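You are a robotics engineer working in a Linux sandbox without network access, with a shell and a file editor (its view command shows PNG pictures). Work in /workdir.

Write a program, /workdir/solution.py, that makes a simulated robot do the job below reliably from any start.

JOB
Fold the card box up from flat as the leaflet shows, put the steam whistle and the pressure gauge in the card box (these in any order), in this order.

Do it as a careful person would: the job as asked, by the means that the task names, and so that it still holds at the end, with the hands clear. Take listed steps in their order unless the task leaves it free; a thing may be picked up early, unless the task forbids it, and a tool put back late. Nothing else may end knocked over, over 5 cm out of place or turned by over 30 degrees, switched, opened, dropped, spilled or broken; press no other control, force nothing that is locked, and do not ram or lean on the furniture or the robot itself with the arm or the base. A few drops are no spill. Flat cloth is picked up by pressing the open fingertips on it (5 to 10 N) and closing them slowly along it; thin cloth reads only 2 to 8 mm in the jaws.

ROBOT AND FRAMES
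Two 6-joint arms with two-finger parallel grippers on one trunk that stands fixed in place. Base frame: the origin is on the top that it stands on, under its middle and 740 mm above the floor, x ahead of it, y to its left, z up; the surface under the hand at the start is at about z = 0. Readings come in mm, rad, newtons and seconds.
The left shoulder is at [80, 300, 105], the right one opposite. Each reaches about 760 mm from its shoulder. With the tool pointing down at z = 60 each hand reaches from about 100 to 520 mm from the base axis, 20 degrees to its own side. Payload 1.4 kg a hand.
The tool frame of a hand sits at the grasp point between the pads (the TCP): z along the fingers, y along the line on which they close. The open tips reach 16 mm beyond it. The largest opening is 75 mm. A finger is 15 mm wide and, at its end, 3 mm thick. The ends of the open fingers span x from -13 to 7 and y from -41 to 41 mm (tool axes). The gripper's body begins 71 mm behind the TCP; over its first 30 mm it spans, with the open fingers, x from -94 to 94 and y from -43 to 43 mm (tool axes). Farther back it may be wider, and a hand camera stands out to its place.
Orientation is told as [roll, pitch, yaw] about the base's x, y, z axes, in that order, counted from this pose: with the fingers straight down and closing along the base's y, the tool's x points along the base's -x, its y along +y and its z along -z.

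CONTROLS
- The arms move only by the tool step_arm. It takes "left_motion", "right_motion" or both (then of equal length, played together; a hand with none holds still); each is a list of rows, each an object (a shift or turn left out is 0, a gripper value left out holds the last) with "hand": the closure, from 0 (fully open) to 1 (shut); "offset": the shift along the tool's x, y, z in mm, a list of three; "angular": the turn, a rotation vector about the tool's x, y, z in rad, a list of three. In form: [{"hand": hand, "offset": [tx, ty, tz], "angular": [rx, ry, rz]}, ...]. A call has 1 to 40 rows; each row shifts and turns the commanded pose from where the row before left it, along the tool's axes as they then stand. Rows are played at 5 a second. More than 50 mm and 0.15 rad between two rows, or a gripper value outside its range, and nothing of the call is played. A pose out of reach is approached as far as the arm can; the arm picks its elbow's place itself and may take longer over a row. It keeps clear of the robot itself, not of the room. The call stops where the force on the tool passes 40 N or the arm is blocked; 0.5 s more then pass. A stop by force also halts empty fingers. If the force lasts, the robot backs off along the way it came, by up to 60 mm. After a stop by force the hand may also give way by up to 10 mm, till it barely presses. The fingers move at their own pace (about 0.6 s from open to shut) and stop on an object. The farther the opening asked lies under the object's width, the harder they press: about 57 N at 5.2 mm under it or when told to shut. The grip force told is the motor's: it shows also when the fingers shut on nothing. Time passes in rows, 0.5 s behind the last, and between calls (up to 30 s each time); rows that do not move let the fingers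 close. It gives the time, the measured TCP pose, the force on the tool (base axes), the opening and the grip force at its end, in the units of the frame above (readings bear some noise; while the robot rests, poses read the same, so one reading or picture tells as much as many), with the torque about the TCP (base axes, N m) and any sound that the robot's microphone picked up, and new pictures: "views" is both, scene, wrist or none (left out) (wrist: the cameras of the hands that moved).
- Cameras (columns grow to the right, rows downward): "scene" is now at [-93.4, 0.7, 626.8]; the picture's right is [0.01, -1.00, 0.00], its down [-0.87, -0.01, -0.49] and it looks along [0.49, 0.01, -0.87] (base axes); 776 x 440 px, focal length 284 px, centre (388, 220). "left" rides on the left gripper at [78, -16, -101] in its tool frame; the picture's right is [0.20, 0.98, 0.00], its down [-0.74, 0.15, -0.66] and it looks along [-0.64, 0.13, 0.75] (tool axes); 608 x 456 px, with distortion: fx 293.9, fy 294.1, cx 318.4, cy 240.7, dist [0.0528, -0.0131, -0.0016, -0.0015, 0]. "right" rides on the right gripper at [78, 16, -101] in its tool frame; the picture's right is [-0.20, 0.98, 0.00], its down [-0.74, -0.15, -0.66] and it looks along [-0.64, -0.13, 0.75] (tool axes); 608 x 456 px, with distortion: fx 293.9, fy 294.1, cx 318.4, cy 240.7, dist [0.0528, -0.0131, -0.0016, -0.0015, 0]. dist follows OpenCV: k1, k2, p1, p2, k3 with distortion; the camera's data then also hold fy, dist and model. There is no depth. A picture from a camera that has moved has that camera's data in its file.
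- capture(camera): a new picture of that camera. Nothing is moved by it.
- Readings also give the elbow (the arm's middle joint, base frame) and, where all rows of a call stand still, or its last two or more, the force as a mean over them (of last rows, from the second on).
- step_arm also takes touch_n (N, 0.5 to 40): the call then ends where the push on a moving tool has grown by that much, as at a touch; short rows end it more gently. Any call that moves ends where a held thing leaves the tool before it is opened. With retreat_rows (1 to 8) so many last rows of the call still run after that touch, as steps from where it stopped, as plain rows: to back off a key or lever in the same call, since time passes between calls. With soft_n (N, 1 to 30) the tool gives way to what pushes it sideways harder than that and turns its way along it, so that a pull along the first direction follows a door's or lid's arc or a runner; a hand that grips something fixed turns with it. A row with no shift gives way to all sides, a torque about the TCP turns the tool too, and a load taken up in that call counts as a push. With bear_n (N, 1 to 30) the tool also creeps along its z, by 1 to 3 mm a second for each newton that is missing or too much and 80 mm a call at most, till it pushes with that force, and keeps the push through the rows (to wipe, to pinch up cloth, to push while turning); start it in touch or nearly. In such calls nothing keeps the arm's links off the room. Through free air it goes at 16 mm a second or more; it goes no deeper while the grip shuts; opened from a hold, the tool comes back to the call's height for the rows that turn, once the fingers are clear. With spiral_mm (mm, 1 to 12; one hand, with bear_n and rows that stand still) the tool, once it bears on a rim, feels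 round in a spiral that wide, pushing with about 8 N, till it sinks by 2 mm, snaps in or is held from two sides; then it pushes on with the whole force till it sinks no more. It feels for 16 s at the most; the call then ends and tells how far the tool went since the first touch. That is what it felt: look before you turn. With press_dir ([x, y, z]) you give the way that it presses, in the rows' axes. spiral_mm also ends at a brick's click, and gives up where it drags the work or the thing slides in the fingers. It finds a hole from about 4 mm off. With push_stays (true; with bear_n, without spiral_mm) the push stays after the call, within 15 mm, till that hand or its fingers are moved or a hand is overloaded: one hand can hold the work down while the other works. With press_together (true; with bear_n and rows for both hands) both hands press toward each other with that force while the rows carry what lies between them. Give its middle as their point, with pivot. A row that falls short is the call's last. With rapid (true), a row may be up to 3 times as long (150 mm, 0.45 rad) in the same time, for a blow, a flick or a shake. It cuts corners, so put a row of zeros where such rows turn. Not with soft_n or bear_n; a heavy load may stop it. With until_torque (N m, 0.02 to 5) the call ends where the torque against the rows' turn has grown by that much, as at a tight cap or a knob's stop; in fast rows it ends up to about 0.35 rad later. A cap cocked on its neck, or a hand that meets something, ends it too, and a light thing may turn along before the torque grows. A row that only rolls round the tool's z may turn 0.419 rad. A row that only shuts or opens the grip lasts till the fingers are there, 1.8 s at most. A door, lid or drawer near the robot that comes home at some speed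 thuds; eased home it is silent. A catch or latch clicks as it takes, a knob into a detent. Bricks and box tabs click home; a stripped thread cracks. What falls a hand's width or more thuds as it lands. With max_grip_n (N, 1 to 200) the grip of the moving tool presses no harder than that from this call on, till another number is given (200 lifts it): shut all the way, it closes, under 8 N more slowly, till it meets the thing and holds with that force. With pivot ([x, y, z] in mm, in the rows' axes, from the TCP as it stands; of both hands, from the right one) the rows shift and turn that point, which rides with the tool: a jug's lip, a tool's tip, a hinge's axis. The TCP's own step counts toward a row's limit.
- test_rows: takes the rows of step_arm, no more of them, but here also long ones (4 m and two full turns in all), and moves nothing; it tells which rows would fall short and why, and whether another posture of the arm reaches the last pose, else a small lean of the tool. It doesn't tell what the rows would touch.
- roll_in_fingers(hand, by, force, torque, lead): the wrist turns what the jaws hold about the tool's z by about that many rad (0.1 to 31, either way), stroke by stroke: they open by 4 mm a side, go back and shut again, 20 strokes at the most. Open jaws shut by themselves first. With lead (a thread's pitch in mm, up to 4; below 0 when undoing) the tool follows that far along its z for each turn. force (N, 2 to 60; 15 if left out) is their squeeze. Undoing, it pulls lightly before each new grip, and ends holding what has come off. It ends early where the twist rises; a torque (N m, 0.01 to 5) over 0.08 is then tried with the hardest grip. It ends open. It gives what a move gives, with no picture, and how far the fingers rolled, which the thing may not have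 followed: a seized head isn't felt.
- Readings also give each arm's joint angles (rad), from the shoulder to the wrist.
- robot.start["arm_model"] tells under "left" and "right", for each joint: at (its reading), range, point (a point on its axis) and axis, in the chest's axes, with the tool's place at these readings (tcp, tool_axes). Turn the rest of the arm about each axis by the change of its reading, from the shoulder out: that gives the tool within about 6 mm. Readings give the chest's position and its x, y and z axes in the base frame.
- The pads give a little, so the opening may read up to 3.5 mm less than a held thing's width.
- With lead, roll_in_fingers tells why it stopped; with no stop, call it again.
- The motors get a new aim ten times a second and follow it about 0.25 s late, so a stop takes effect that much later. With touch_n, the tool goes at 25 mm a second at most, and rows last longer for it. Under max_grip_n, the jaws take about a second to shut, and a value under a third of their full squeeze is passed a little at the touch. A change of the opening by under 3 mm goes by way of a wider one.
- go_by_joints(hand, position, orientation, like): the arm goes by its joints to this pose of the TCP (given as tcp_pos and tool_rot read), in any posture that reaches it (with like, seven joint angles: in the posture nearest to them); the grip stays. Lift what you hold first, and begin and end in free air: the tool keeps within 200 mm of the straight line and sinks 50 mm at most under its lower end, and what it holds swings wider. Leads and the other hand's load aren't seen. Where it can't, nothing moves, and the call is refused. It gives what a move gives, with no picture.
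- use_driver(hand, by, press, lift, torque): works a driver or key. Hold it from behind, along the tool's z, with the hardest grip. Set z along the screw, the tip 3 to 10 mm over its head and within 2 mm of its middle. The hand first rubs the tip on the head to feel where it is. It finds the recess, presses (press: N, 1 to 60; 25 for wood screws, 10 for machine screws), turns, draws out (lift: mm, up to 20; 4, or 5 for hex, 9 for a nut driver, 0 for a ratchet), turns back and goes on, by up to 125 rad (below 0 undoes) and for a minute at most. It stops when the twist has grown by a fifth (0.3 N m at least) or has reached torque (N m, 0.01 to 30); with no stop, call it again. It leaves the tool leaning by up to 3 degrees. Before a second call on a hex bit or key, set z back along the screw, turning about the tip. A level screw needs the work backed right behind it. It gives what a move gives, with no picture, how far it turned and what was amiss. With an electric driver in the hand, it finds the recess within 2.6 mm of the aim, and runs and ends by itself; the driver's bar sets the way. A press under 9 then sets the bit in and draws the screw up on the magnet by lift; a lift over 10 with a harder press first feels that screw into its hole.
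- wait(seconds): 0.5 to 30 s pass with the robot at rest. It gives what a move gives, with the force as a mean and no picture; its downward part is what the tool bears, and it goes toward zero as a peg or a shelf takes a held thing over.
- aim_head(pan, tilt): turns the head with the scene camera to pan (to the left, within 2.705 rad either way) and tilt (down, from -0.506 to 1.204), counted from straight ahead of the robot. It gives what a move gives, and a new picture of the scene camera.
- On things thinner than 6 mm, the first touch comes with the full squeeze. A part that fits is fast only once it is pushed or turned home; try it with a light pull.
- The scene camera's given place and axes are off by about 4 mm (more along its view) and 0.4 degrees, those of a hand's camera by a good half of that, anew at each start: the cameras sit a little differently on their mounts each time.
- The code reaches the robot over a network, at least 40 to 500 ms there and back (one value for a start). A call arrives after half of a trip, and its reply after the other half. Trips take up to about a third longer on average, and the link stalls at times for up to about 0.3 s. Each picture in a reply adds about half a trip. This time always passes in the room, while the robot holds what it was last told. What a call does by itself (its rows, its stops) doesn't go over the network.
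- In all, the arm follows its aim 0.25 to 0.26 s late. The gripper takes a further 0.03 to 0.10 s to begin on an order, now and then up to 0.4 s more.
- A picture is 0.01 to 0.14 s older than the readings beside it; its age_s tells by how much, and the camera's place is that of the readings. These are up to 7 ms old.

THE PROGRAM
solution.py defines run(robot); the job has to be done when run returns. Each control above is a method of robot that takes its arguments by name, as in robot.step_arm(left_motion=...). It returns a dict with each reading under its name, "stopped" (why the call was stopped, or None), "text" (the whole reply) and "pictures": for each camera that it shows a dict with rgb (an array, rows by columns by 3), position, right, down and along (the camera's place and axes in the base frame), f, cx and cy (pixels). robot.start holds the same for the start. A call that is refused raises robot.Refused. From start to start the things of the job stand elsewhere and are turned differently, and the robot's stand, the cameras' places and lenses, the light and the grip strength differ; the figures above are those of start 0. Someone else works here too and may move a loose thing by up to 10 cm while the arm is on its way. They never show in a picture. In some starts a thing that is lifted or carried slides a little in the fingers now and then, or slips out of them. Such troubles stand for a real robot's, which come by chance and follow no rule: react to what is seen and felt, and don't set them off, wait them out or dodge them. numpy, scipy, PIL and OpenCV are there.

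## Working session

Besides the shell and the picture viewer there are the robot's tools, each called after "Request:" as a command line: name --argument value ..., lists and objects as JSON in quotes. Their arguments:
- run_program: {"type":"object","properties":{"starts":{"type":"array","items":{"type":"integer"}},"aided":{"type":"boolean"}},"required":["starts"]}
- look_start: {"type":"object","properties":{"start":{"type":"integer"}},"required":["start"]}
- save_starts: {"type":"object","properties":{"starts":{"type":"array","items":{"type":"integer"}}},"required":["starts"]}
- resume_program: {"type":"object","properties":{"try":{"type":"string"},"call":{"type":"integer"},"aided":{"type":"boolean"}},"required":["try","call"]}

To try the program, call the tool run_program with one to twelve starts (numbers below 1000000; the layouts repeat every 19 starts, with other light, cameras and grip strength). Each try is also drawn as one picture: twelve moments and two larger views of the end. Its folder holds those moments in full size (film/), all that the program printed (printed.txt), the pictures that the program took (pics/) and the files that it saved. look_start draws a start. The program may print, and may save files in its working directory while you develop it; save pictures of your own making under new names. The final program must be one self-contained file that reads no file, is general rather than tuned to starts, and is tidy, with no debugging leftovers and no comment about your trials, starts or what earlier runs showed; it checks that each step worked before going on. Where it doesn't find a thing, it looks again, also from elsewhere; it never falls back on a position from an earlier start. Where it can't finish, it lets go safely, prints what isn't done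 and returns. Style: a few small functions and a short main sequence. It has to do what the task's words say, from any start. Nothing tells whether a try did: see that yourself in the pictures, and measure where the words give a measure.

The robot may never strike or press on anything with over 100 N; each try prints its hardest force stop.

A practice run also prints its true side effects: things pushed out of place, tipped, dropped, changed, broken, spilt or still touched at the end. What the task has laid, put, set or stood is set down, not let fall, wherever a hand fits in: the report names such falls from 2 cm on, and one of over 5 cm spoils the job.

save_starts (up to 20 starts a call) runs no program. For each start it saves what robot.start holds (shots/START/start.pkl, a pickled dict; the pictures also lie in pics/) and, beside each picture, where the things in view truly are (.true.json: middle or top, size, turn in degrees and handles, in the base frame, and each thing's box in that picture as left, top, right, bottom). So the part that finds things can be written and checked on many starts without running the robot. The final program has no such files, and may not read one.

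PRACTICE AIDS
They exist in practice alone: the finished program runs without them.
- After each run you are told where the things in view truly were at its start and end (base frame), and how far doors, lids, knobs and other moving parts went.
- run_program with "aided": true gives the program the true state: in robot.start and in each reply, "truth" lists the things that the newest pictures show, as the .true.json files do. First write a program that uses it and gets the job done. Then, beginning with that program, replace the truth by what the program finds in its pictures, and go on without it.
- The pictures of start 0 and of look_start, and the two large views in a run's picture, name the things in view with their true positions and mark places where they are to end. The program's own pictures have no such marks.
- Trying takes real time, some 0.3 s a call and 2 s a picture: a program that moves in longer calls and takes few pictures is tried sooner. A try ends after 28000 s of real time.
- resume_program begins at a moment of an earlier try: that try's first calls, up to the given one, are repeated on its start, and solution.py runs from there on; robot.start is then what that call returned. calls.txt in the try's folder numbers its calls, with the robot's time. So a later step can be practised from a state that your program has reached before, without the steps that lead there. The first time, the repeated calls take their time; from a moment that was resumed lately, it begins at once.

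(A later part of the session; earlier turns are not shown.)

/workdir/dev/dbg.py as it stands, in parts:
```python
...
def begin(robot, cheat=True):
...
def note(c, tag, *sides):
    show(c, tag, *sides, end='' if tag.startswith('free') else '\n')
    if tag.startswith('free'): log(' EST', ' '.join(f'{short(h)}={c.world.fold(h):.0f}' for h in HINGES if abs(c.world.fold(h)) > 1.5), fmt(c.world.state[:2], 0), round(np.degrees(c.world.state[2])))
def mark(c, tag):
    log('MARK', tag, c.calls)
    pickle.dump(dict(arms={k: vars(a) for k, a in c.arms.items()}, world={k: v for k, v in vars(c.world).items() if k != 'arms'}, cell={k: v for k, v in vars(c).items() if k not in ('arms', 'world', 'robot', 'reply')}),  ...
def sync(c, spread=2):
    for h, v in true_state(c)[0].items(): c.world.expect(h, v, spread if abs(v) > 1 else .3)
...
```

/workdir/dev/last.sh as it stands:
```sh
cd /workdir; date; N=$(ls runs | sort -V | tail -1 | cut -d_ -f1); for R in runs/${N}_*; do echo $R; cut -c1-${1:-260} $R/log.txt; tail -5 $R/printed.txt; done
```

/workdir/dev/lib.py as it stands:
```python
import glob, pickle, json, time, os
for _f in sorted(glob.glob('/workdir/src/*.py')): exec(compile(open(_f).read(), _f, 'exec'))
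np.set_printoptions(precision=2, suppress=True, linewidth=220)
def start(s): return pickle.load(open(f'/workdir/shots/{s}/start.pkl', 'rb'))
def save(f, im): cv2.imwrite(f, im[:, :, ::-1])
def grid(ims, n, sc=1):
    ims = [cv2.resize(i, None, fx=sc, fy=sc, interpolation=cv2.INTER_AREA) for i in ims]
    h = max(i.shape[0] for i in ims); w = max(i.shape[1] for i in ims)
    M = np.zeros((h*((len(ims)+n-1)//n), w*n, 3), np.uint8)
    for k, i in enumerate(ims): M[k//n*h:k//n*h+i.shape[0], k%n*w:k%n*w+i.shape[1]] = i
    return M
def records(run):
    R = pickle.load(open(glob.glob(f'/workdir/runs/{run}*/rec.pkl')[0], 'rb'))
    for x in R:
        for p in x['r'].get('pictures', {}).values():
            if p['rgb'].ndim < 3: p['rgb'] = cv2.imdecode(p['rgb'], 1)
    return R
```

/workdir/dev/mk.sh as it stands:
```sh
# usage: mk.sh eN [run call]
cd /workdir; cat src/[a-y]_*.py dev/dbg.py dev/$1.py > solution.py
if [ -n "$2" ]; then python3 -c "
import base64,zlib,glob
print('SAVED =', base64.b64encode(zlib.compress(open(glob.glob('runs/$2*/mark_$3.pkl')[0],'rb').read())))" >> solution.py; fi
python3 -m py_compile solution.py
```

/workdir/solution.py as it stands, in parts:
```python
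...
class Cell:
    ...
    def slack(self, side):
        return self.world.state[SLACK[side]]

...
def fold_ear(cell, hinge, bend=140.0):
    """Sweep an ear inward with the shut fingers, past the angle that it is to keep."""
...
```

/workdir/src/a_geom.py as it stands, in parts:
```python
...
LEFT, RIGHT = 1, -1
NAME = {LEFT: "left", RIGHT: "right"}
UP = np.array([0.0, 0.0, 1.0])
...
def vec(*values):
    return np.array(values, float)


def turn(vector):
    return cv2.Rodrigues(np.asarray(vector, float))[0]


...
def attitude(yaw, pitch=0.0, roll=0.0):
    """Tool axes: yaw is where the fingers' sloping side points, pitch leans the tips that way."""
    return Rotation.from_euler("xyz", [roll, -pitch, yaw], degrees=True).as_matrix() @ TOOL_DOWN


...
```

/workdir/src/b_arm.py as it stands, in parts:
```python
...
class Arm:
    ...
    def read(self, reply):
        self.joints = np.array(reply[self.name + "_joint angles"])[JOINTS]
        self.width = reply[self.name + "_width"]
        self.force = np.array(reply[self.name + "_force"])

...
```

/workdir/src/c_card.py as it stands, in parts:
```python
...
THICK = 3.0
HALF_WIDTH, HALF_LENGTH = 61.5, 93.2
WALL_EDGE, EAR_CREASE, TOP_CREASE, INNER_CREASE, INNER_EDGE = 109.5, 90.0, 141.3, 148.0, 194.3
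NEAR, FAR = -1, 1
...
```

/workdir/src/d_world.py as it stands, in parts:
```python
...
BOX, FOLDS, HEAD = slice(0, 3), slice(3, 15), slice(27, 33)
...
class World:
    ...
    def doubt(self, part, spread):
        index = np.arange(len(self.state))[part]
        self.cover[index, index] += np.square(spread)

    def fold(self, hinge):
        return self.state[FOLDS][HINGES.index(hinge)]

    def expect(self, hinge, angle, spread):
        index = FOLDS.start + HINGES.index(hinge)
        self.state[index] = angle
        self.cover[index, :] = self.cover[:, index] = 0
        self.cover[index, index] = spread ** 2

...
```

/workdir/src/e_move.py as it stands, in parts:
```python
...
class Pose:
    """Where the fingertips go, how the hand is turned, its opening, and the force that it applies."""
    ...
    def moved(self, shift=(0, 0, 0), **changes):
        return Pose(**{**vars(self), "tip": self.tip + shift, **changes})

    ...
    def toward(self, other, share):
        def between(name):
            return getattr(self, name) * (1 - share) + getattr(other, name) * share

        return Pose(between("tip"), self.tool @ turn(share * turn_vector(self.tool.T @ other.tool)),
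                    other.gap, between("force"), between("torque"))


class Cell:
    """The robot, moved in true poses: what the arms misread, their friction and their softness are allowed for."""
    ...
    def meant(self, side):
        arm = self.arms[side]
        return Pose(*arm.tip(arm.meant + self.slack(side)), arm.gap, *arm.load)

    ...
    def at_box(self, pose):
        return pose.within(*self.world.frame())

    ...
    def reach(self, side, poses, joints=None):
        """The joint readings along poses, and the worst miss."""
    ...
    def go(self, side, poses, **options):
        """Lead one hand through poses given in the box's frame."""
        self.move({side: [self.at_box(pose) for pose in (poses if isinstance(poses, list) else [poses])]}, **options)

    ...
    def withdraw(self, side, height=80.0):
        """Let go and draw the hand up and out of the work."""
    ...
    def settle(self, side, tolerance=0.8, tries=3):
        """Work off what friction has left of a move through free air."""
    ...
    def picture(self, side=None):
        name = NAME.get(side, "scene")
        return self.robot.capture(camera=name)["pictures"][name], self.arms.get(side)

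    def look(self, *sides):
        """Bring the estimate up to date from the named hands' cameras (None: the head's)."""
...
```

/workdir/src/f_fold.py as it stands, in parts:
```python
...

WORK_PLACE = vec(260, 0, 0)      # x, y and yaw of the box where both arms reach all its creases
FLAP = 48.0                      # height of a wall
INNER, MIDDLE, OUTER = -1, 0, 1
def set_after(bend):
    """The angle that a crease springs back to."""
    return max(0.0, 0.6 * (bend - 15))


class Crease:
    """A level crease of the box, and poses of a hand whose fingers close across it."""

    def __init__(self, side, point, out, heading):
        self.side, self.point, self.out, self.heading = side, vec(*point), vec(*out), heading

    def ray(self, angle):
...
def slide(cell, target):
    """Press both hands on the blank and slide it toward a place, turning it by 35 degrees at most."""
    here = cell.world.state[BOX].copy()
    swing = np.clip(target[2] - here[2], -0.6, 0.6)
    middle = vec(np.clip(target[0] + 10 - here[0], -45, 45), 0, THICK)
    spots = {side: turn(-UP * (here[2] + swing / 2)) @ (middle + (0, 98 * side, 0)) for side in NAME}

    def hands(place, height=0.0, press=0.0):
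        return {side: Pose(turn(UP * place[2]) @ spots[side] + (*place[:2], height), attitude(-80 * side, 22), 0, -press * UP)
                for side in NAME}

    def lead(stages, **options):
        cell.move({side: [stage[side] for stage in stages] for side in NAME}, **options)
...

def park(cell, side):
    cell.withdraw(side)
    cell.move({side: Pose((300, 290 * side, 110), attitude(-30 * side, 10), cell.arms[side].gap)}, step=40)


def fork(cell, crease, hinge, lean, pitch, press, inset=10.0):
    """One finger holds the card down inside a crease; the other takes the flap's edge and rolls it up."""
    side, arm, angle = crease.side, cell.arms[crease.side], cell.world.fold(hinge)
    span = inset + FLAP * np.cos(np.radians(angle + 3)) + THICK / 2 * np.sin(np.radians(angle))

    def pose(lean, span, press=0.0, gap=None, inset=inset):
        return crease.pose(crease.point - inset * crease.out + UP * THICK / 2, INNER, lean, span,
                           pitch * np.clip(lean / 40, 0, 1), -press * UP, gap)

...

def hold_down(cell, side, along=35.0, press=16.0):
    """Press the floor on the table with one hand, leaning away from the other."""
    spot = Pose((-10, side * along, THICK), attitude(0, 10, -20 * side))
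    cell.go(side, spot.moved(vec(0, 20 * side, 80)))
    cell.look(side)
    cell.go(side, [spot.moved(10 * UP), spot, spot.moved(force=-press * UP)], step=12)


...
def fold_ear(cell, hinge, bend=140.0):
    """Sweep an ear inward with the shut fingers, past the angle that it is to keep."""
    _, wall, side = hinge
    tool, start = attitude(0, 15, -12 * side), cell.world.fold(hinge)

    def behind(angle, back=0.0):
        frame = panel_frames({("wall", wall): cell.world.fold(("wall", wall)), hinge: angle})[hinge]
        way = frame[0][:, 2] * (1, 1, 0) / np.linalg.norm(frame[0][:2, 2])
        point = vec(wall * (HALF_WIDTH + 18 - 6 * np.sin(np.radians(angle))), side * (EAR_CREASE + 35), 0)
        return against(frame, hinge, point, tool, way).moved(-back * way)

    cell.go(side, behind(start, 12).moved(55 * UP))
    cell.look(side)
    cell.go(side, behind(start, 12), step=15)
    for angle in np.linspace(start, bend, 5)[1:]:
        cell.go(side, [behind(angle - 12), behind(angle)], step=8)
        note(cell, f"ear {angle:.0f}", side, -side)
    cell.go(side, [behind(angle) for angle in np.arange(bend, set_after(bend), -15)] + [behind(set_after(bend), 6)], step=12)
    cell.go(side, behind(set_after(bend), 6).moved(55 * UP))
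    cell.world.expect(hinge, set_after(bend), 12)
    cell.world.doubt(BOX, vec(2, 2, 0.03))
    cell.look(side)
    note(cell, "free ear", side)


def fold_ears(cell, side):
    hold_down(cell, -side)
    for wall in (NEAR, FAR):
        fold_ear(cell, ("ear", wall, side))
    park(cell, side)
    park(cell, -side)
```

```bash
sh /workdir/dev/last.sh 190 | grep -v -e gripped -e rolled
```

```text
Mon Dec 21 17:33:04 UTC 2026
runs/021_start0
[free slid] 14s #14 | l (3,105,83) e(0,0,-0) F(0,0,-1) w=0 | r (-41,-81,83) e(0,-1,-0) F(-0,-1,-1) w=0 |  box=262,-6,2,-86,0 EST  (264,-7) 4
[stopped in row 12 (right hand): the force on the tool passed] 26s #22 | r (-84,-5,3) e(0,0,0) F(0,-1,0) w=60 |  box=261,-6,2,-86,0
[free recovered] 29s #27 |  box=262,-6,2,-86,0 EST  (265,-6) 4
[stopped in row 11 (right hand): the force on the tool passed] 39s #35 | r (-84,-1,2) e(0,0,0) F(-0,-1,0) w=59 |  box=261,-7,2,-86,0
[free recovered] 42s #40 |  box=261,-7,2,-86,0 EST  (264,-7) 4
[stopped in row 12 (right hand): the force on the tool passed] 49s #45 | r (-85,-5,2) e(0,0,0) F(0,-0,1) w=60 |  box=260,-7,2,-86,0
[free recovered] 53s #50 |  box=261,-7,2,-86,0 EST  (263,-7) 4
[free] 69s #63 | r (-85,1,50) e(-0,-1,1) F(-0,-1,-0) w=70 | N=7 box=258,-7,2,-86,0 EST N=7 (261,-7) 4
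[free] 89s #78 | r (-92,2,48) e(-0,0,0) F(-1,-3,-0) w=70 | N=25 box=263,-7,2,-85,0 EST N=23 (265,-6) 5
[free] 106s #89 | r (-93,3,50) e(0,0,1) F(-0,-1,-1) w=70 | N=44 box=269,-7,2,-85,0 EST N=42 (271,-7) 5
[pinch 40] 122s #101 | r (-57,2,7) e(1,2,3) F(1,3,13) w=3 | N=126 box=273,-10,2,-88,0
[pinch 46] 123s #102 | r (-56,2,8) e(2,2,3) F(-3,2,14) w=3 | N=130 box=273,-10,2,-88,0
[pinch 52] 124s #103 | r (-56,2,9) e(2,2,4) F(-5,3,14) w=4 | N=134 box=273,-10,2,-88,0
[free] 144s #107 | r (-75,-0,67) e(-0,-0,-2) F(0,1,-1) w=40 | N=80 box=275,-9,2,-86,0 EST N=83 (278,-9) 4
[stopped in row 13 (right hand): the force on the tool passed] 157s #117 | r (78,-4,3) e(0,0,0) F(-1,-1,2) w=55 | N=80 box=272,-11,2,-87,0
[free recovered] 160s #122 | N=80 box=271,-11,2,-87,0 EST N=80 (274,-10) 3
[free] 175s #133 | r (82,-1,48) e(-1,-2,1) F(-4,-2,-2) w=71 | N=80 F=7 box=273,-10,2,-87,0 EST N=80 F=7 (277,-9) 3
[stopped in row 14 (right hand): the force on the tool passed] 183s #138 | r (78,-3,2) e(0,0,0) F(0,-0,0) w=51 | N=80 F=9 box=268,-11,2,-89,0
[free recovered] 186s #143 | N=80 F=9 box=267,-11,2,-89,0 EST N=80 F=9 (271,-10) 2
[free] 204s #158 | r (91,-3,49) e(-2,-2,1) F(-2,-2,-0) w=70 | N=80 F=19 box=260,-10,2,-88,0 EST N=80 F=19 (264,-9) 2
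[free] 222s #172 | r (92,-3,49) e(-1,0,1) F(-2,-2,-1) w=70 | N=79 F=27 box=251,-7,2,-88,0 EST N=80 F=26 (256,-6) 3
[pinch 40] 237s #184 | r (68,-3,16) e(5,-3,4) F(3,0,11) w=28 | N=79 F=84 box=247,-5,2,-87,0
[free] 241s #187 | r (101,-5,49) e(-2,-2,1) F(-1,-0,-1) w=70 | N=79 F=41 box=234,-4,2,-87,0 EST N=80 F=40 (238,-3) 3
[stopped in row 11 (right hand): the force on the tool passed] 248s #192 | r (72,-2,3) e(0,0,0) F(-0,0,0) w=43 | N=79 F=42 box=233,-5,2,-87,0
[free recovered] 252s #197 | N=79 F=41 box=233,-5,2,-87,0 EST N=79 F=41 (236,-4) 3
[pinch 40] 263s #206 | r (60,-3,1) e(2,-3,-3) F(2,1,10) w=3 | N=79 F=125 box=234,-5,2,-87,0
[pinch 46] 264s #207 | r (60,-3,3) e(2,-3,-1) F(6,-1,16) w=4 | N=79 F=128 box=233,-5,2,-87,1
[pinch 52] 266s #208 | r (59,-2,5) e(1,-2,1) F(4,0,15) w=6 | N=79 F=130 box=232,-4,3,-86,1
[free] 286s #212 | r (72,-3,64) e(-0,-0,-3) F(-0,-1,-0) w=40 | N=79 F=80 box=229,-3,2,-85,0 EST N=79 F=78 (233,-2) 5
[free end] 291s #215 | N=79 F=80 box=229,-3,2,-85,0 EST N=79 F=78 (233,-2) 5
MARK walls 215
[ear 35] 304s #222 | r (-62,-127,19) e(-5,1,-1) F(-2,-1,0) w=0 | l (-17,39,1) e(-7,4,-2) F(1,3,21) w=0 | N=94 F=80 enr=17 box=229,-3,2,-85,0
[ear 70] 306s #223 | r (-60,-125,20) e(-26,-15,0) F(-5,-4,9) w=0 | l (-17,39,1) e(-7,4,-2) F(0,1,22) w=0 | N=96 F=80 enr=22 box=229,-3,2,-85,0
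[ear 105] 308s #224 | r (-60,-125,21) e(-30,-39,1) F(-6,-10,15) w=0 | l (-17,39,1) e(-7,4,-2) F(-1,4,22) w=0 | N=99 F=80 enr=22 or=-2 tr=3 box=229,-3,2,-85,0
[ear 140] 309s #225 | r (-60,-126,21) e(-25,-57,1) F(-5,-13,18) w=0 | l (-17,39,1) e(-7,4,-3) F(1,3,20) w=0 | N=98 F=80 enr=23 tr=3 box=229,-3,2,-85,0
[free ear] 312s #228 | r (-36,-112,74) e(-2,2,1) F(-0,1,0) w=0 | N=80 F=80 enr=12 box=229,-3,2,-85,0 EST N=79 F=79 enr=83 (234,-1) 5
[ear 35] 318s #232 | r (65,-130,20) e(6,-1,0) F(2,-1,2) w=0 | l (-17,39,1) e(-7,4,-3) F(0,1,20) w=0 | N=80 F=84 enr=12 efr=16 box=229,-3,2,-85,0
[ear 70] 320s #233 | r (39,-112,21) e(5,-2,1) F(2,-1,0) w=0 | l (-17,38,1) e(-7,3,-2) F(1,2,20) w=0 | N=80 F=86 enr=12 efr=61 box=229,-3,2,-85,0
[ear 105] 322s #234 | r (32,-92,19) e(3,-7,-1) F(-1,-3,-0) w=0 | l (-17,38,1) e(-7,3,-2) F(0,2,21) w=0 | N=80 F=87 enr=12 efr=95 box=229,-3,2,-85,0
[ear 140] 323s #235 | r (36,-78,18) e(1,-9,-2) F(-1,-2,0) w=0 | l (-17,38,1) e(-7,3,-2) F(1,2,22) w=0 | N=80 F=78 enr=12 efr=144 box=229,-3,2,-85,0
[free ear] 327s #238 | r (35,-110,73) e(-1,-1,-1) F(0,1,-1) w=0 | N=80 F=78 enr=12 efr=74 box=229,-3,2,-85,0 EST N=79 F=78 enr=83 efr=74 (233,-2) 5
MARK ears r 241
[ear 35] 347s #248 | l (-66,130,16) e(-9,2,-3) F(-2,2,-1) w=0 | r (-10,-38,4) e(0,-3,1) F(-1,-3,20) w=0 | N=89 F=78 enl=17 enr=12 efr=74 box=229,-3,2,-85,0
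[ear 70] 349s #249 | l (-43,117,15) e(-9,7,-5) F(-1,2,-0) w=0 | r (-10,-38,4) e(0,-3,1) F(-1,-3,20) w=0 | N=91 F=78 enl=55 enr=12 efr=74 box=229,-3,2,-85,0
[ear 105] 350s #250 | l (-36,95,15) e(-7,8,-5) F(-1,4,-0) w=0 | r (-10,-38,4) e(0,-3,1) F(0,-2,21) w=0 | N=90 F=78 enl=91 enr=12 efr=74 box=229,-3,2,-85,0
[ear 140] 352s #251 | l (-39,78,16) e(-4,9,-4) F(0,2,0) w=0 | r (-10,-38,4) e(0,-3,1) F(-0,-3,21) w=0 | N=76 F=78 enl=134 enr=12 efr=74 box=229,-3,2,-85,0
[free ear] 355s #254 | l (-39,108,78) e(-3,-0,-1) F(0,0,-0) w=0 | N=74 F=78 enl=69 enr=12 efr=74 box=229,-3,2,-85,0 EST N=79 F=78 enl=85 enr=83 efr=74 (232,-1) 5
[ear 35] 361s #258 | l (61,127,20) e(2,-2,1) F(3,-1,2) w=0 | r (-9,-38,4) e(0,-3,1) F(-1,-3,20) w=0 | N=74 F=90 enl=69 efl=21 enr=12 efr=74 box=229,-3,2,-85,0
[ear 70] 363s #259 | l (37,109,21) e(2,-1,0) F(1,2,-1) w=0 | r (-10,-38,4) e(-0,-2,1) F(-1,-3,20) w=0 | N=74 F=91 enl=69 efl=61 enr=12 efr=74 box=229,-3,2,-85,0
[ear 105] 365s #260 | l (29,88,19) e(-0,2,-2) F(-0,4,1) w=0 | r (-10,-38,4) e(-0,-2,1) F(-1,-3,20) w=0 | N=74 F=90 enl=69 efl=96 enr=12 efr=74 box=229,-3,2,-85,0
[ear 140] 366s #261 | l (35,73,18) e(-1,5,-2) F(-1,2,2) w=0 | r (-10,-38,4) e(-0,-2,1) F(-1,-2,21) w=0 | N=74 F=83 enl=69 efl=139 enr=12 efr=74 box=229,-3,2,-85,0
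[free ear] 370s #264 | l (32,111,75) e(-3,-1,-1) F(0,-0,-1) w=0 | N=74 F=80 enl=69 efl=72 enr=12 efr=74 box=229,-3,2,-85,0 EST N=79 F=78 enl=85 efl=75 enr=83 efr=74 (233,-2) 5
MARK ears 268
```

```bash
cd /workdir
python3 - <<'E'
s=open('src/f_fold.py').read()
a=s.index('def fork('); b=s.index('def hold_down(')
new='''def fork(cell, crease, angle, lean, pitch=0.0, inset=10.0):
    """One finger holds the card down inside a crease; the other takes the flap's edge and rolls it up.

    A flap that already stands steeply slides in between the fingers and is laid over further.
    Gives the angle that the flap was bent to.
    """
    side, arm, press = crease.side, cell.arms[crease.side], 24 if angle < 15 else 16
    span = inset + crease.flap * np.cos(np.radians(angle + 3)) + THICK / 2 * np.sin(np.radians(angle))

    def pose(lean, span, press=0.0, gap=None, inset=inset):
        return crease.pose(crease.point - inset * crease.out + UP * THICK / 2, INNER, lean, span,
                           pitch * np.clip(lean / 40, 0, 1), -press * UP, gap)

    wide = span + 9
    cell.go(side, [pose(-3, wide).moved(crease.clear * UP), pose(-3, wide).moved(14 * UP)])
    cell.look(side)
    cell.go(side, pose(-3, wide).moved(4 * UP), step=5)
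    cell.settle(side)
    if angle < 15:
        cell.look(side)
    cell.go(side, [pose(-3, wide), pose(-3, wide, 8).moved(torque=(0, 0, 0)), pose(-3, span, 8, 0)], step=4, rest=6, max_grip_n=3)
    note(cell, "gripped", side)
    cell.go(side, pose(-3, arm.width, press, 0), max_grip_n=6)
    for part in np.linspace(-3, lean, 1 + int(np.ceil(lean / 11)))[1:]:
        slid = np.clip((span - arm.width - 15) / 3, 0, 6)
        cell.go(side, pose(part, arm.width - 2, np.interp(part, (15, 40), (press, 12)), 0, inset - slid), step=10, rest=0, max_grip_n=11)
    note(cell, f"rolled {lean}", side)
    for part in (lean, lean + 6, lean + 12):
        pinched = pose(part, max(arm.width - 4, 3), 10, 0, 4 if arm.width < 25 else inset)
        if arm.width > (36 if part == lean else 25) or cell.reach(side, [cell.at_box(pinched)])[1] > 4:
            break
        cell.go(side, pinched, step=6, rest=1, max_grip_n=22)
        lean = part
        note(cell, f"pinch {part}", side)
    held = arm.width
    if held < 25:
        cell.go(side, [pose(part, held, 8, 0, 4) for part in (lean - 15, lean - 30, 0)]
                + [pose(0, 30, 0, None, 8), pose(0, 40, 0, None, 12).moved(65 * UP)], step=15, max_grip_n=10)
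        return 90 + lean - 1.2 * held
    cell.go(side, [pose(lean, span, 10) for span in np.arange(held + 4, held + 18, 4)]
            + [pose(lean, held + 16), pose(lean / 2, 70).moved(20 * UP), pose(0, 70).moved(crease.clear * UP)], step=15)
    return angle + 1.2 * (lean + 3)


def recover(cell, hinges):
    for side in NAME:
        cell.withdraw(side)
    for hinge in hinges:
        cell.world.expect(hinge, cell.world.fold(hinge) + 5, 20)
    cell.world.doubt(BOX, vec(10, 10, 0.05))
    cell.look(LEFT, RIGHT, None)
    note(cell, "free recovered")


def raise_wall(cell, wall):
    side, hinge = RIGHT, ("wall", wall)
    crease = Crease(side, (wall * HALF_WIDTH, 0, THICK / 2), (wall, 0, 0), -90 * side, WALL_EDGE - HALF_WIDTH, 45)
    cell.go(side, crease.pose(crease.point + 75 * UP, INNER, 0, 70, 10))
    cell.look(side)
    for _ in range(12):
        angle = cell.world.fold(hinge)
        if angle > 64:
            return
        try:
            bend = fork(cell, crease, angle, 20 if angle < 3 else 40, 0 if wall == FAR else 25)
            cell.world.expect(hinge, max(angle, set_after(bend)), 8)
            cell.world.doubt(BOX, vec(6, 6, 0.03))
            cell.look(side, None)
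            note(cell, "free", side)
        except Trouble as trouble:
            note(cell, str(trouble)[:60], side)
            recover(cell, [hinge])


'''
s=s[:a]+new+s[b:]
s=s.replace('''    def __init__(self, side, point, out, heading):
        self.side, self.point, self.out, self.heading = side, vec(*point), vec(*out), heading
''','''    def __init__(self, side, point, out, heading, flap, clear):
        self.side, self.point, self.out, self.heading = side, vec(*point), vec(*out), heading
        self.flap, self.clear = flap, clear
''')
s=s.replace('''    tool, start = attitude(0, 15, -12 * side), cell.world.fold(hinge)
''','''    start = cell.world.fold(hinge)
''')
s=s.replace('''        point = vec(wall * (HALF_WIDTH + 18 - 6 * np.sin(np.radians(angle))), side * (EAR_CREASE + 35), 0)
''','''        point = vec(wall * (HALF_WIDTH + 15), side * (EAR_CREASE + np.interp(angle, (45, 100), (45, 35))), 0)
        heading = side * np.clip(105 - angle, 0, 50) if wall == NEAR else 0
        tool = turn(np.radians([-12 * side, wall * np.interp(angle, (40, 110), (15, -5)), 0])) @ attitude(heading)
''')
s+='''

def lift_end(cell, side, lean=22):
    """Bend the tip of an end flap off the table, so that a finger can get under it."""
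    middle = (TOP_CREASE + INNER_CREASE) / 2
    crease = Crease(side, (0, side * middle, THICK / 2), (0, side, 0), 0, INNER_EDGE - middle, 62)
    hinges = ("top", side), ("inner", side)
    cell.go(side, crease.pose(crease.point + 75 * UP, INNER, 0, 70, 10))
    bend = fork(cell, crease, sum(map(cell.world.fold, hinges)), lean)
    for hinge in hinges:
        cell.world.expect(hinge, max(cell.world.fold(hinge), bend / 5), 5)
    cell.world.doubt(BOX, vec(4, 4, 0.03))
    cell.look(side, None)
    note(cell, "free", side)


def roll_end(cell, side):
    """Lift an end flap, stand its outer wall up with one finger and roll its inner wall over with the other."""
    def pose(out, height, lean, span, gap=None, push=0.0):
        across = vec(0, -side * np.cos(np.radians(lean)), np.sin(np.radians(lean)))
        return Pose(vec(-8, side * (HALF_LENGTH + out), height) - across * span / 2, attitude(0, 0, -side * lean),
                    span if gap is None else gap, (0, -side * push, 0))

    steps = [(88, 12, 52, 0, None, 1), (78, 32, 52, 0, None, 1), (62, 56, 52, 10, None, 1), (24, 76, 54, 48, None, 1),
             (-12, 76, 54, 52, None, 2), (-35, 62, 43, 50, None, 2), (-36, 43, 25, 42, None, 2), (-28, 25, 6, 30, None, 2),
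             (-16, 18, 0, 18, None, 2), (-8, 18, 0, 10, 0, 2)]
    cell.go(side, [pose(115, 70, 30, 0), pose(115, 20, 52, 0)])
    cell.look(side)
    cell.go(side, pose(112, 3, 52, 0), step=6)
    cell.settle(side)
    note(cell, "under", side)
    cell.go(side, pose(96, 3, 52, 0), step=6)
    for step in steps:
        cell.go(side, pose(*step), step=8, rest=2, max_grip_n=200)
        note(cell, str(step[:2]), side)
        cell.picture(side)
    cell.go(side, [pose(-16, 18, 0, 26), pose(-16, 75, 0, 26)], step=15)
    note(cell, "free", side)
'''
open('src/f_fold.py','w').write(s)
E
cat > dev/e14.py <<'E'
def main(robot):
    c = begin(robot)
    fold_ears(c, RIGHT); mark(c, 'ears r'); fold_ears(c, LEFT); c.look(None); mark(c, 'ears')
    lift_end(c, RIGHT); lift_end(c, RIGHT); mark(c, 'lifted')
    hold_down(c, LEFT); roll_end(c, RIGHT); c.picture()
E
sh dev/mk.sh e14 021 215
```

```text
(no output)
```

Request:
resume_program --try "021_start0" --call 215 --aided true

```text
start 0: the program ran to its end; ended at 345 s after 30 calls; force stops 2, the hardest at 40 N; side effects: kit box is still touched; picture: runs/022_start0/film.png
truly, at the start (base frame, mm): card box middle [286.0, -50.0, 2.0], turned -73.0 degrees; steam whistle middle [429.0, 269.0, 14.0], turned 179.0 degrees; card box inside top [290.0, -49.0, 3.0], turned -73.0 degrees; pressure gauge middle [302.0, -314.0, 12.0], turned -52.0 degrees; card box right inner wall middle [335.0, -214.0, 2.0], turned to 0.0 degrees (shut 90.0, open 0.0); card box right wall top middle [327.0, -189.0, 2.0], turned to 0.0 degrees (shut 90.0, open 0.0); card box right outer wall middle [319.0, -162.0, 2.0], turned to 0.0 degrees (shut 90.0, open 0.0); card box right back ear middle [400.0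, -138.0, 2.0], turned to 0.0 degrees (shut 90.0, open 0.0); card box right front ear middle [238.0, -186.0, 2.0], turned to 0.0 degrees (shut 90.0, open 0.0); card box left back ear middle [333.0, 86.0, 2.0], turned to 0.0 degrees (shut 90.0, open 0.0); card box left inner wall middle [237.0, 115.0, 2.0], turned to 0.0 degrees (shut 90.0, open 0.0); card box left wall top middle [244.0, 89.0, 2.0], turned to 0.0 degrees (shut 90.0, open 0.0); card box back wall middle [368.0, -25.0, 2.0], turned to 0.0 degrees (shut 90.0, open 0.0); card box left outer wall middle [252.0, 63.0, 2.0], turned to 0.0 degrees (shut 90.0, open 0.0); card box front wall middle [204.0, -74.0, 2.0], turned to 0.0 degrees (shut 90.0, open 0.0); box leaflet middle [605.0, 37.0, 133.0], turned -88.0 degrees
truly, at the end (base frame, mm): card box middle [253.0, 10.0, 2.0], turned -86.0 degrees; steam whistle middle [429.0, 269.0, 14.0], turned 179.0 degrees; card box inside top [257.0, 10.0, 3.0], turned -86.0 degrees; pressure gauge middle [302.0, -314.0, 12.0], turned -52.0 degrees; card box front wall middle [181.0, 5.0, 23.0], turned to 64.1 degrees (shut 90.0, open 0.0); card box right outer wall middle [261.0, -107.0, 2.0], turned to 0.0 degrees (shut 90.0, open 0.0); card box right front ear middle [190.0, -112.0, 22.0], turned to -1.1 degrees (shut 90.0, open 0.0); card box right wall top middle [263.0, -135.0, 2.0], turned to 0.2 degrees (shut 90.0, open 0.0); card box back wall middle [339.0, 16.0, 3.0], turned to 2.7 degrees (shut 90.0, open 0.0); card box right back ear middle [345.0, -101.0, 3.0], turned to -0.2 degrees (shut 90.0, open 0.0); card box right inner wall middle [265.0, -161.0, 2.0], turned to -0.0 degrees (shut 90.0, open 0.0); card box left outer wall middle [245.0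, 127.0, 2.0], turned to 0.3 degrees (shut 90.0, open 0.0); card box left front ear middle [173.0, 121.0, 22.0], turned to -1.0 degrees (shut 90.0, open 0.0); card box left inner wall middle [241.0, 181.0, 2.0], turned to -0.0 degrees (shut 90.0, open 0.0); card box left wall top middle [243.0, 154.0, 2.0], turned to 0.0 degrees (shut 90.0, open 0.0); card box left back ear middle [329.0, 132.0, 3.0], turned to 0.4 degrees (shut 90.0, open 0.0)
truly, parts that move: card box right inner wall turns from 90 (shut) to 0 (open) degrees: 0 at the start, 0 to 0 on the way, -0 at the end; card box right wall top turns from 90 (shut) to 0 (open) degrees: 0 at the start, 0 to 0.2 on the way, 0.2 at the end; card box right outer wall turns from 90 (shut) to 0 (open) degrees: 0 at the start, 0 to 0.6 on the way, 0 at the end; card box right back ear turns from 90 (shut) to 0 (open) degrees: 0 at the start, -0.2 to 0.2 on the way, -0.2 at the end; card box right front ear turns from 90 (shut) to 0 (open) degrees: 0 at the start, -8.7 to 1.5 on the way, -1.1 at the end; card box left back ear turns from 90 (shut) to 0 (open) degrees: 0 at the start, 0 to 0.4 on the way, 0.4 at the end; card box left inner wall turns from 90 (shut) to 0 (open) degrees: 0 at the start, 0 to 0.1 on the way, -0 at the end; card box left wall top turns from 90 (shut) to 0 (open) degrees: 0 at the start, 0 to 0.2 on the way, 0 at the end
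```

```bash
sh /workdir/dev/last.sh 200 | sed -e 's/| [lr] ([^)]*) e([^)]*) F([^)]*,[12][0-9]) w=0//'
```

```text
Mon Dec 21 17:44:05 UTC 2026
runs/022_start0
[ear 35] 305s #222 | r (-46,-132,19) e(-3,-2,-1) F(-3,-2,2) w=0  | N=71 F=3 box=255,10,2,-85,0
[ear 70] 307s #223 | r (-54,-131,20) e(-25,-22,-3) F(-4,-6,6) w=0  | N=66 F=3 enr=-2 box=255,10,2,-85,0
[ear 105] 310s #224 | r (-60,-129,22) e(-30,-43,-1) F(-2,-7,4) w=0  | N=61 F=3 enr=-9 box=255,10,2,-85,0
[ear 140] 311s #225 | r (-38,-74,20) e(-1,-6,-0) F(-1,-1,0) w=0  | N=62 F=3 box=254,10,2,-86,0
[free ear] 315s #228 | r (-46,-125,88) e(-0,-1,-0) F(-0,-0,-0) w=0 | N=64 F=3 box=254,10,2,-86,0 EST N=79 F=78 enr=75 (234,0) 7
[ear 35] 321s #232 | r (66,-129,27) e(20,3,6) F(4,-1,4) w=0  | N=64 F=3 box=254,10,2,-86,0
[ear 70] 323s #233 | r (31,-112,22) e(1,-3,-2) F(0,-0,0) w=0  | N=64 F=3 box=253,10,2,-86,0
[ear 105] 324s #234 | r (30,-87,23) e(0,-0,-1) F(2,-0,0) w=0  | N=64 F=3 box=253,10,2,-86,0
[ear 140] 326s #235 | r (32,-71,20) e(-1,1,-1) F(-1,-2,-0) w=0  | N=64 F=3 box=253,10,2,-86,0
[free ear] 329s #238 | r (20,-110,62) e(-1,-0,-0) F(-0,0,-1) w=0 | N=64 F=3 box=253,10,2,-86,0 EST N=79 F=78 enr=75 efr=75 (235,0) 8
MARK ears r 242
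EXC Trouble("a pose is out of the left arm's reach") [('run', 935), ('main', 944), ('fold_ears', 835), ('fold_ear', 818), ('go', 576), ('move', 570)] fold_ears(c, RIGHT); mark(c, 'ears r'); fold_ears(
```

```bash
cd /workdir
cat > dev/e15.py <<'E'
def main(robot):
    c = begin(robot)
    slide(c, WORK_PLACE); park(c, LEFT)
    lift_end(c, RIGHT); lift_end(c, RIGHT); lift_end(c, RIGHT, 33); mark(c, 'lifted')
    c.go(RIGHT, Pose((0, -200, 70), attitude(0, 10), 0))
    hold_down(c, LEFT); roll_end(c, RIGHT); c.picture()
E
sh dev/mk.sh e15
```

```text
(no output)
```

Request:
run_program --starts '[0]' --aided true

```text
start 0: the program ran to its end; ended at 112 s after 90 calls; force stops 0; side effects: kit box is still touched; kit box right inner is still touched; picture: runs/023_start0/film.png
truly, at the start (base frame, mm): card box middle [286.0, -50.0, 2.0], turned -73.0 degrees; steam whistle middle [429.0, 269.0, 14.0], turned 179.0 degrees; card box inside top [290.0, -49.0, 3.0], turned -73.0 degrees; pressure gauge middle [302.0, -314.0, 12.0], turned -52.0 degrees; card box right inner wall middle [335.0, -214.0, 2.0], turned to 0.0 degrees (shut 90.0, open 0.0); card box right wall top middle [327.0, -189.0, 2.0], turned to 0.0 degrees (shut 90.0, open 0.0); card box right outer wall middle [319.0, -162.0, 2.0], turned to 0.0 degrees (shut 90.0, open 0.0); card box right back ear middle [400.0, -138.0, 2.0], turned to 0.0 degrees (shut 90.0, open 0.0); card box right front ear middle [238.0, -186.0, 2.0], turned to 0.0 degrees (shut 90.0, open 0.0); card box left back ear middle [333.0, 86.0, 2.0], turned to 0.0 degrees (shut 90.0, open 0.0); card box left inner wall middle [237.0, 115.0, 2.0], turned to 0.0 degrees (shut 90.0, open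 0.0); card box left wall top middle [244.0, 89.0, 2.0], turned to 0.0 degrees (shut 90.0, open 0.0); card box back wall middle [368.0, -25.0, 2.0], turned to 0.0 degrees (shut 90.0, open 0.0); card box left outer wall middle [252.0, 63.0, 2.0], turned to 0.0 degrees (shut 90.0, open 0.0); card box front wall middle [204.0, -74.0, 2.0], turned to 0.0 degrees (shut 90.0, open 0.0); box leaflet middle [605.0, 37.0, 133.0], turned -88.0 degrees
truly, at the end (base frame, mm): card box middle [261.0, 1.0, 2.0], turned -86.0 degrees; steam whistle middle [429.0, 269.0, 14.0], turned 179.0 degrees; card box inside top [265.0, 1.0, 3.0], turned -86.0 degrees; pressure gauge middle [302.0, -314.0, 12.0], turned -52.0 degrees; card box right inner wall middle [265.0, -62.0, 73.0], turned to 19.5 degrees (shut 90.0, open 0.0); card box right wall top middle [266.0, -78.0, 51.0], turned to 1.8 degrees (shut 90.0, open 0.0); card box right outer wall middle [267.0, -85.0, 25.0], turned to 106.1 degrees (shut 90.0, open 0.0); card box left outer wall middle [253.0, 118.0, 2.0], turned to 0.2 degrees (shut 90.0, open 0.0); card box front wall middle [176.0, -5.0, 2.0], turned to 0.0 degrees (shut 90.0, open 0.0); card box left front ear middle [169.0, 112.0, 2.0], turned to 0.0 degrees (shut 90.0, open 0.0); card box left wall top middle [251.0, 146.0, 2.0], turned to 0.2 degrees (shut 90.0, open 0.0); card box back wall middle [347.0, 7.0, 2.0], turned to -0.0 degrees (shut 90.0, open 0.0); card box right front ear middle [185.0, -121.0, 2.0], turned to 0.1 degrees (shut 90.0, open 0.0); card box left back ear middle [337.0, 123.0, 2.0], turned to 0.0 degrees (shut 90.0, open 0.0); card box left inner wall middle [250.0, 172.0, 2.0], turned to 0.0 degrees (shut 90.0, open 0.0); card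 box right back ear middle [353.0, -110.0, 2.0], turned to 0.0 degrees (shut 90.0, open 0.0)
truly, parts that move: card box right inner wall turns from 90 (shut) to 0 (open) degrees: 0 at the start, -0.5 to 43.2 on the way, 19.5 at the end; card box right wall top turns from 90 (shut) to 0 (open) degrees: 0 at the start, -0.2 to 14.8 on the way, 1.8 at the end; card box right outer wall turns from 90 (shut) to 0 (open) degrees: 0 at the start, -0.2 to 142.2 on the way, 106.1 at the end; card box right back ear turns from 90 (shut) to 0 (open) degrees: 0 at the start, 0 to 0.1 on the way, 0 at the end; card box right front ear turns from 90 (shut) to 0 (open) degrees: 0 at the start, 0 to 0.1 on the way, 0.1 at the end; card box left back ear turns from 90 (shut) to 0 (open) degrees: 0 at the start, 0 to 0 on the way, 0 at the end; card box left inner wall turns from 90 (shut) to 0 (open) degrees: 0 at the start, 0 to 0 on the way, 0 at the end; card box left wall top turns from 90 (shut) to 0 (open) degrees: 0 at the start, 0 to 0.2 on the way, 0.2 at the end
```

```bash
sh /workdir/dev/last.sh 200
```

```text
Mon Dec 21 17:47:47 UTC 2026
runs/023_start0
[free slid] 14s #14 | l (1,106,82) e(0,-0,0) F(1,-1,-1) w=0 | r (-42,-81,84) e(-0,-1,-0) F(-0,-1,-1) w=0 |  box=264,-7,2,-86,0 EST  (265,-7) 4
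[gripped] 30s #24 | r (2,-167,2) e(2,-2,1) F(0,-2,7) w=57 |  box=264,-8,2,-86,0
[rolled 22] 34s #27 | r (2,-163,16) e(2,-3,3) F(-2,-2,22) w=55 | tr=15 ir=16 box=264,-8,2,-86,0
[free] 38s #30 | r (1,-166,66) e(1,1,1) F(-2,-1,-1) w=71 |  box=264,-8,2,-86,0 EST ir=2 (265,-8) 4
[gripped] 47s #36 | r (-1,-169,2) e(-1,-5,1) F(-1,-2,7) w=48 | ir=3 box=264,-8,2,-86,0
[rolled 22] 51s #39 | r (1,-167,15) e(1,-13,4) F(-1,-4,21) w=44 | ir=29 box=264,-7,2,-86,0
[free] 54s #42 | r (-0,-170,67) e(-1,-0,1) F(-0,0,-0) w=70 | ir=8 box=263,-6,2,-86,0 EST tr=2 ir=5 (265,-6) 4
[gripped] 67s #51 | r (1,-166,2) e(1,-2,1) F(-1,-2,8) w=57 | ir=8 box=264,-8,2,-86,0
[rolled 33] 74s #55 | r (2,-162,22) e(2,-5,5) F(-0,-1,15) w=48 | tr=9 ir=43 box=263,-7,2,-86,0
[free] 77s #58 | r (2,-174,66) e(1,1,1) F(0,0,-1) w=70 | ir=17 box=261,1,2,-86,0 EST tr=7 ir=10 (263,1) 4
MARK lifted 58
[under] 92s #67 | r (-7,-206,3) e(1,-0,-0) F(2,-0,-0) w=0 | ir=17 box=261,1,2,-86,0
[(88, 12)] 94s #69 | r (-9,-181,12) e(-1,0,-0) F(1,-2,-1) w=0 | or=3 tr=3 ir=23 box=261,1,2,-86,0
[(78, 32)] 96s #71 | r (-9,-171,31) e(-1,-0,-1) F(-0,-1,-1) w=0 | or=11 tr=7 ir=30 box=261,1,2,-86,0
[(62, 56)] 98s #73 | r (-9,-159,49) e(-1,-0,-3) F(0,-1,-2) w=10 | or=30 tr=9 ir=31 box=261,1,2,-86,0
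[(24, 76)] 100s #75 | r (-7,-130,59) e(1,1,2) F(2,-2,2) w=48 | or=62 tr=9 ir=32 box=261,1,2,-86,0
[(-12, 76)] 102s #77 | r (-7,-93,59) e(1,3,4) F(2,-1,1) w=52 | or=90 tr=7 ir=28 box=261,1,2,-86,0
[(-35, 62)] 104s #79 | r (-7,-71,52) e(1,5,7) F(-1,-1,-1) w=50 | or=110 tr=6 ir=28 box=261,1,2,-86,0
[(-36, 43)] 105s #81 | r (-7,-63,44) e(1,13,10) F(-1,-0,2) w=42 | or=125 tr=6 ir=27 box=261,1,2,-86,0
[(-28, 25)] 108s #83 | r (-3,-60,33) e(5,20,10) F(-2,0,3) w=30 | or=141 tr=8 ir=28 box=261,1,2,-86,0
[(-16, 18)] 109s #85 | r (-3,-59,33) e(5,27,15) F(-2,0,6) w=18 | or=142 tr=10 ir=30 box=261,1,2,-86,0
[(-8, 18)] 110s #87 | r (-1,-63,35) e(7,28,17) F(-0,3,7) w=0 | or=142 tr=8 ir=22 box=261,1,2,-86,0
[free] 112s #89 | r (-9,-92,74) e(-1,-2,-1) F(-1,-0,-1) w=26 | or=106 tr=2 ir=20 box=261,1,2,-86,0 EST tr=4 ir=15 (263,2) 4
```

```bash
cd /workdir; cat > /tmp/t1.py <<'E'
exec(open('/workdir/dev/lib.py').read())
class R: start=start(0)
c=Cell(R); print(np.degrees(c.arms[LEFT].range).T)
for x in (220,240,260,290):
  for side in (LEFT,):
    out=[]
    for h in (30,40,50):
      for tilt in (-15,-5):
        tool = turn(np.radians([-12*side, tilt, 0])) @ attitude(side*h)
        worst=0
        for z in (70,15):
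            p=Pose((x-85,side*135,z),tool); a=c.meant(side)
            path,m=c.reach(side,[a.toward(p,k/8) for k in range(1,9)]); worst=max(worst,m)
        out.append((h,tilt,round(worst),int(np.degrees(path[-1][5]))))
    print(x,out)
E
python3 /tmp/t1.py
```

```text
[[-148.  -88.    2.  -88.    2. -118.]
 [ 173.  118.  175.   88.  178.  118.]]
220 [(30, -15, 0, 86), (30, -5, 0, 77), (40, -15, 0, 97), (40, -5, 0, 87), (50, -15, 0, 107), (50, -5, 0, 97)]
240 [(30, -15, 0, 80), (30, -5, 0, 72), (40, -15, 0, 89), (40, -5, 0, 81), (50, -15, 0, 100), (50, -5, 0, 91)]
260 [(30, -15, 0, 74), (30, -5, 0, 68), (40, -15, 0, 83), (40, -5, 0, 77), (50, -15, 0, 93), (50, -5, 0, 86)]
290 [(30, -15, 0, 67), (30, -5, 0, 62), (40, -15, 0, 77), (40, -5, 0, 72), (50, -15, 0, 86), (50, -5, 0, 81)]
```

```bash
cd /workdir; sed -n 818p runs/022_start0/solution.py; cat > /tmp/t1.py <<'E'
exec(open('/workdir/dev/lib.py').read())
R=records('022'); x=R[-1]
class Rb: start=start(0)
c=Cell(Rb)
for k in NAME: vars(c.arms[k]).update(x['arms'][k])
c.world.state=x['state']; print(np.degrees(c.slack(LEFT)), c.meant(LEFT).tip, np.degrees(c.arms[LEFT].meant))
def go(side,p,**k):
    a=c.meant(side); b=c.at_box(p); print(b.tip)
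    path,m=c.reach(side,[a.toward(b,k/8) for k in range(1,9)]); print(m,np.degrees(path)); raise SystemExit
c.go=go
fold_ear(c,('ear',NEAR,LEFT))
E
python3 /tmp/t1.py
```

```text
    cell.go(side, behind(start, 12).moved(55 * UP))
[ 0.05  0.51 -0.64 -0.02  0.19 -0.34] [300.   289.99 109.98] [  3.58  -7.71 110.82  68.06  85.38 -25.69]
[127.66 121.27  70.94]
21.19332150641817 [[  6.25 -12.02 115.56  66.85  84.67 -12.02]
 [  9.43 -16.84 120.5   65.64  84.25   2.18]
 [ 13.49 -22.17 125.49  64.55  84.32  17.25]
 [ 18.99 -27.9  130.36  63.73  85.13  33.72]
 [ 26.76 -33.73 134.86  63.29  87.06  52.31]
 [ 37.84 -38.94 138.7   63.26  90.58  73.94]
 [ 52.84 -42.12 141.51  63.54  95.87  99.22]
 [ 70.02 -41.76 143.02  63.82 101.84 115.71]]
```

```bash
cd /workdir
python3 - <<'E'
s=open('src/f_fold.py').read()
s=s.replace("np.clip(target[0] + 10 - here[0], -45, 45)","np.clip(target[0] + 10 - here[0], -25, 25)")
a=s.index('    steps = [(88'); b=s.index('    cell.go(side, [pose(115, 70')
s=s[:a]+'''    steps = [(88, 12, 52, 0), (80, 34, 52, 0), (64, 62, 52, 10), (24, 82, 54, 48),
             (-14, 80, 54, 56), (-38, 62, 42, 54), (-38, 43, 25, 44), (-28, 25, 6, 30),
             (-16, 18, 0, 18), (-8, 18, 0, 10, 0)]
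'''+s[b:]
s=s.replace('''        cell.picture(side)
    cell.go(side, [pose(-16''','''    cell.picture(side)
    cell.go(side, [pose(-16''')
s=s.replace('''def park(cell, side):''','''def put_in_place(cell):
    for _ in range(5):
        if (np.abs(cell.world.state[BOX] - WORK_PLACE) < (16, 25, 0.1)).all():
            break
        slide(cell, WORK_PLACE)
    park(cell, LEFT)


def park(cell, side):''')
s=s.replace("WORK_PLACE = vec(260, 0, 0) ","WORK_PLACE = vec(265, 0, 0) ")
s=s.replace("heading = side * np.clip(105 - angle, 0, 50)","heading = side * np.clip(105 - angle, 0, 45)")
open('src/f_fold.py','w').write(s)
E
cat > dev/e16.py <<'E'
def main(robot):
    c = begin(robot)
    put_in_place(c)
    raise_wall(c, FAR); raise_wall(c, NEAR); park(c, RIGHT); put_in_place(c); park(c, RIGHT); mark(c, 'walls')
    fold_ears(c, RIGHT); fold_ears(c, LEFT); c.look(None); mark(c, 'ears')
    for side in (RIGHT, LEFT):
        for _ in range(4):
            lift_end(c, side, 26)
            if c.world.fold(('top', side)) + c.world.fold(('inner', side)) > 10: break
        c.go(side, Pose((0, 200 * side, 70), attitude(0, 10), 0)); mark(c, 'lifted')
        hold_down(c, -side); roll_end(c, side); park(c, side); park(c, -side); sync(c); c.look(None); note(c, 'free done')
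E
sh dev/mk.sh e16
```

```text
(no output)
```

Request:
run_program --starts '[0]' --aided true

```text
start 0: the program ran to its end; ended at 167 s after 125 calls; force stops 0; side effects: kit box is still touched; picture: runs/024_start0/film.png
truly, at the start (base frame, mm): card box middle [286.0, -50.0, 2.0], turned -73.0 degrees; steam whistle middle [429.0, 269.0, 14.0], turned 179.0 degrees; card box inside top [290.0, -49.0, 3.0], turned -73.0 degrees; pressure gauge middle [302.0, -314.0, 12.0], turned -52.0 degrees; card box right inner wall middle [335.0, -214.0, 2.0], turned to 0.0 degrees (shut 90.0, open 0.0); card box right wall top middle [327.0, -189.0, 2.0], turned to 0.0 degrees (shut 90.0, open 0.0); card box right outer wall middle [319.0, -162.0, 2.0], turned to 0.0 degrees (shut 90.0, open 0.0); card box right back ear middle [400.0, -138.0, 2.0], turned to 0.0 degrees (shut 90.0, open 0.0); card box right front ear middle [238.0, -186.0, 2.0], turned to 0.0 degrees (shut 90.0, open 0.0); card box left back ear middle [333.0, 86.0, 2.0], turned to 0.0 degrees (shut 90.0, open 0.0); card box left inner wall middle [237.0, 115.0, 2.0], turned to 0.0 degrees (shut 90.0, open 0.0); card box left wall top middle [244.0, 89.0, 2.0], turned to 0.0 degrees (shut 90.0, open 0.0); card box back wall middle [368.0, -25.0, 2.0], turned to 0.0 degrees (shut 90.0, open 0.0); card box left outer wall middle [252.0, 63.0, 2.0], turned to 0.0 degrees (shut 90.0, open 0.0); card box front wall middle [204.0, -74.0, 2.0], turned to 0.0 degrees (shut 90.0, open 0.0); box leaflet middle [605.0, 37.0, 133.0], turned -88.0 degrees
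truly, at the end (base frame, mm): card box middle [270.0, -2.0, 2.0], turned -89.0 degrees; steam whistle middle [429.0, 269.0, 14.0], turned 179.0 degrees; card box inside top [274.0, -1.0, 3.0], turned -89.0 degrees; pressure gauge middle [302.0, -314.0, 12.0], turned -52.0 degrees; card box right front ear middle [226.0, -103.0, 32.0], turned to 68.1 degrees (shut 90.0, open 0.0); card box front wall middle [200.0, -3.0, 24.0], turned to 68.5 degrees (shut 90.0, open 0.0); card box left outer wall middle [267.0, 116.0, 2.0], turned to 0.0 degrees (shut 90.0, open 0.0); card box left front ear middle [197.0, 114.0, 22.0], turned to -1.3 degrees (shut 90.0, open 0.0); card box right outer wall middle [273.0, -119.0, 2.0], turned to 0.0 degrees (shut 90.0, open 0.0); card box left wall top middle [267.0, 143.0, 2.0], turned to 0.1 degrees (shut 90.0, open 0.0); card box right wall top middle [274.0, -146.0, 2.0], turned to 0.1 degrees (shut 90.0, open 0.0); card box back wall middle [356.0, 1.0, 3.0], turned to 3.1 degrees (shut 90.0, open 0.0); card box right inner wall middle [275.0, -173.0, 2.0], turned to 0.0 degrees (shut 90.0, open 0.0); card box left back ear middle [352.0, 117.0, 3.0], turned to -0.0 degrees (shut 90.0, open 0.0); card box left inner wall middle [266.0, 170.0, 2.0], turned to 0.0 degrees (shut 90.0, open 0.0); card box right back ear middle [357.0, -116.0, 3.0], turned to 0.0 degrees (shut 90.0, open 0.0)
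truly, parts that move: card box right inner wall turns from 90 (shut) to 0 (open) degrees: 0 at the start, 0 to 0 on the way, 0 at the end; card box right wall top turns from 90 (shut) to 0 (open) degrees: 0 at the start, 0 to 0.1 on the way, 0.1 at the end; card box right outer wall turns from 90 (shut) to 0 (open) degrees: 0 at the start, 0 to 0.3 on the way, 0 at the end; card box right back ear turns from 90 (shut) to 0 (open) degrees: 0 at the start, 0 to 0.1 on the way, 0 at the end; card box right front ear turns from 90 (shut) to 0 (open) degrees: 0 at the start, -1.6 to 132.2 on the way, 68.1 at the end; card box left back ear turns from 90 (shut) to 0 (open) degrees: 0 at the start, 0 to 0 on the way, -0 at the end; card box left inner wall turns from 90 (shut) to 0 (open) degrees: 0 at the start, 0 to 0.1 on the way, 0 at the end; card box left wall top turns from 90 (shut) to 0 (open) degrees: 0 at the start, 0 to 0.2 on the way, 0.1 at the end
```

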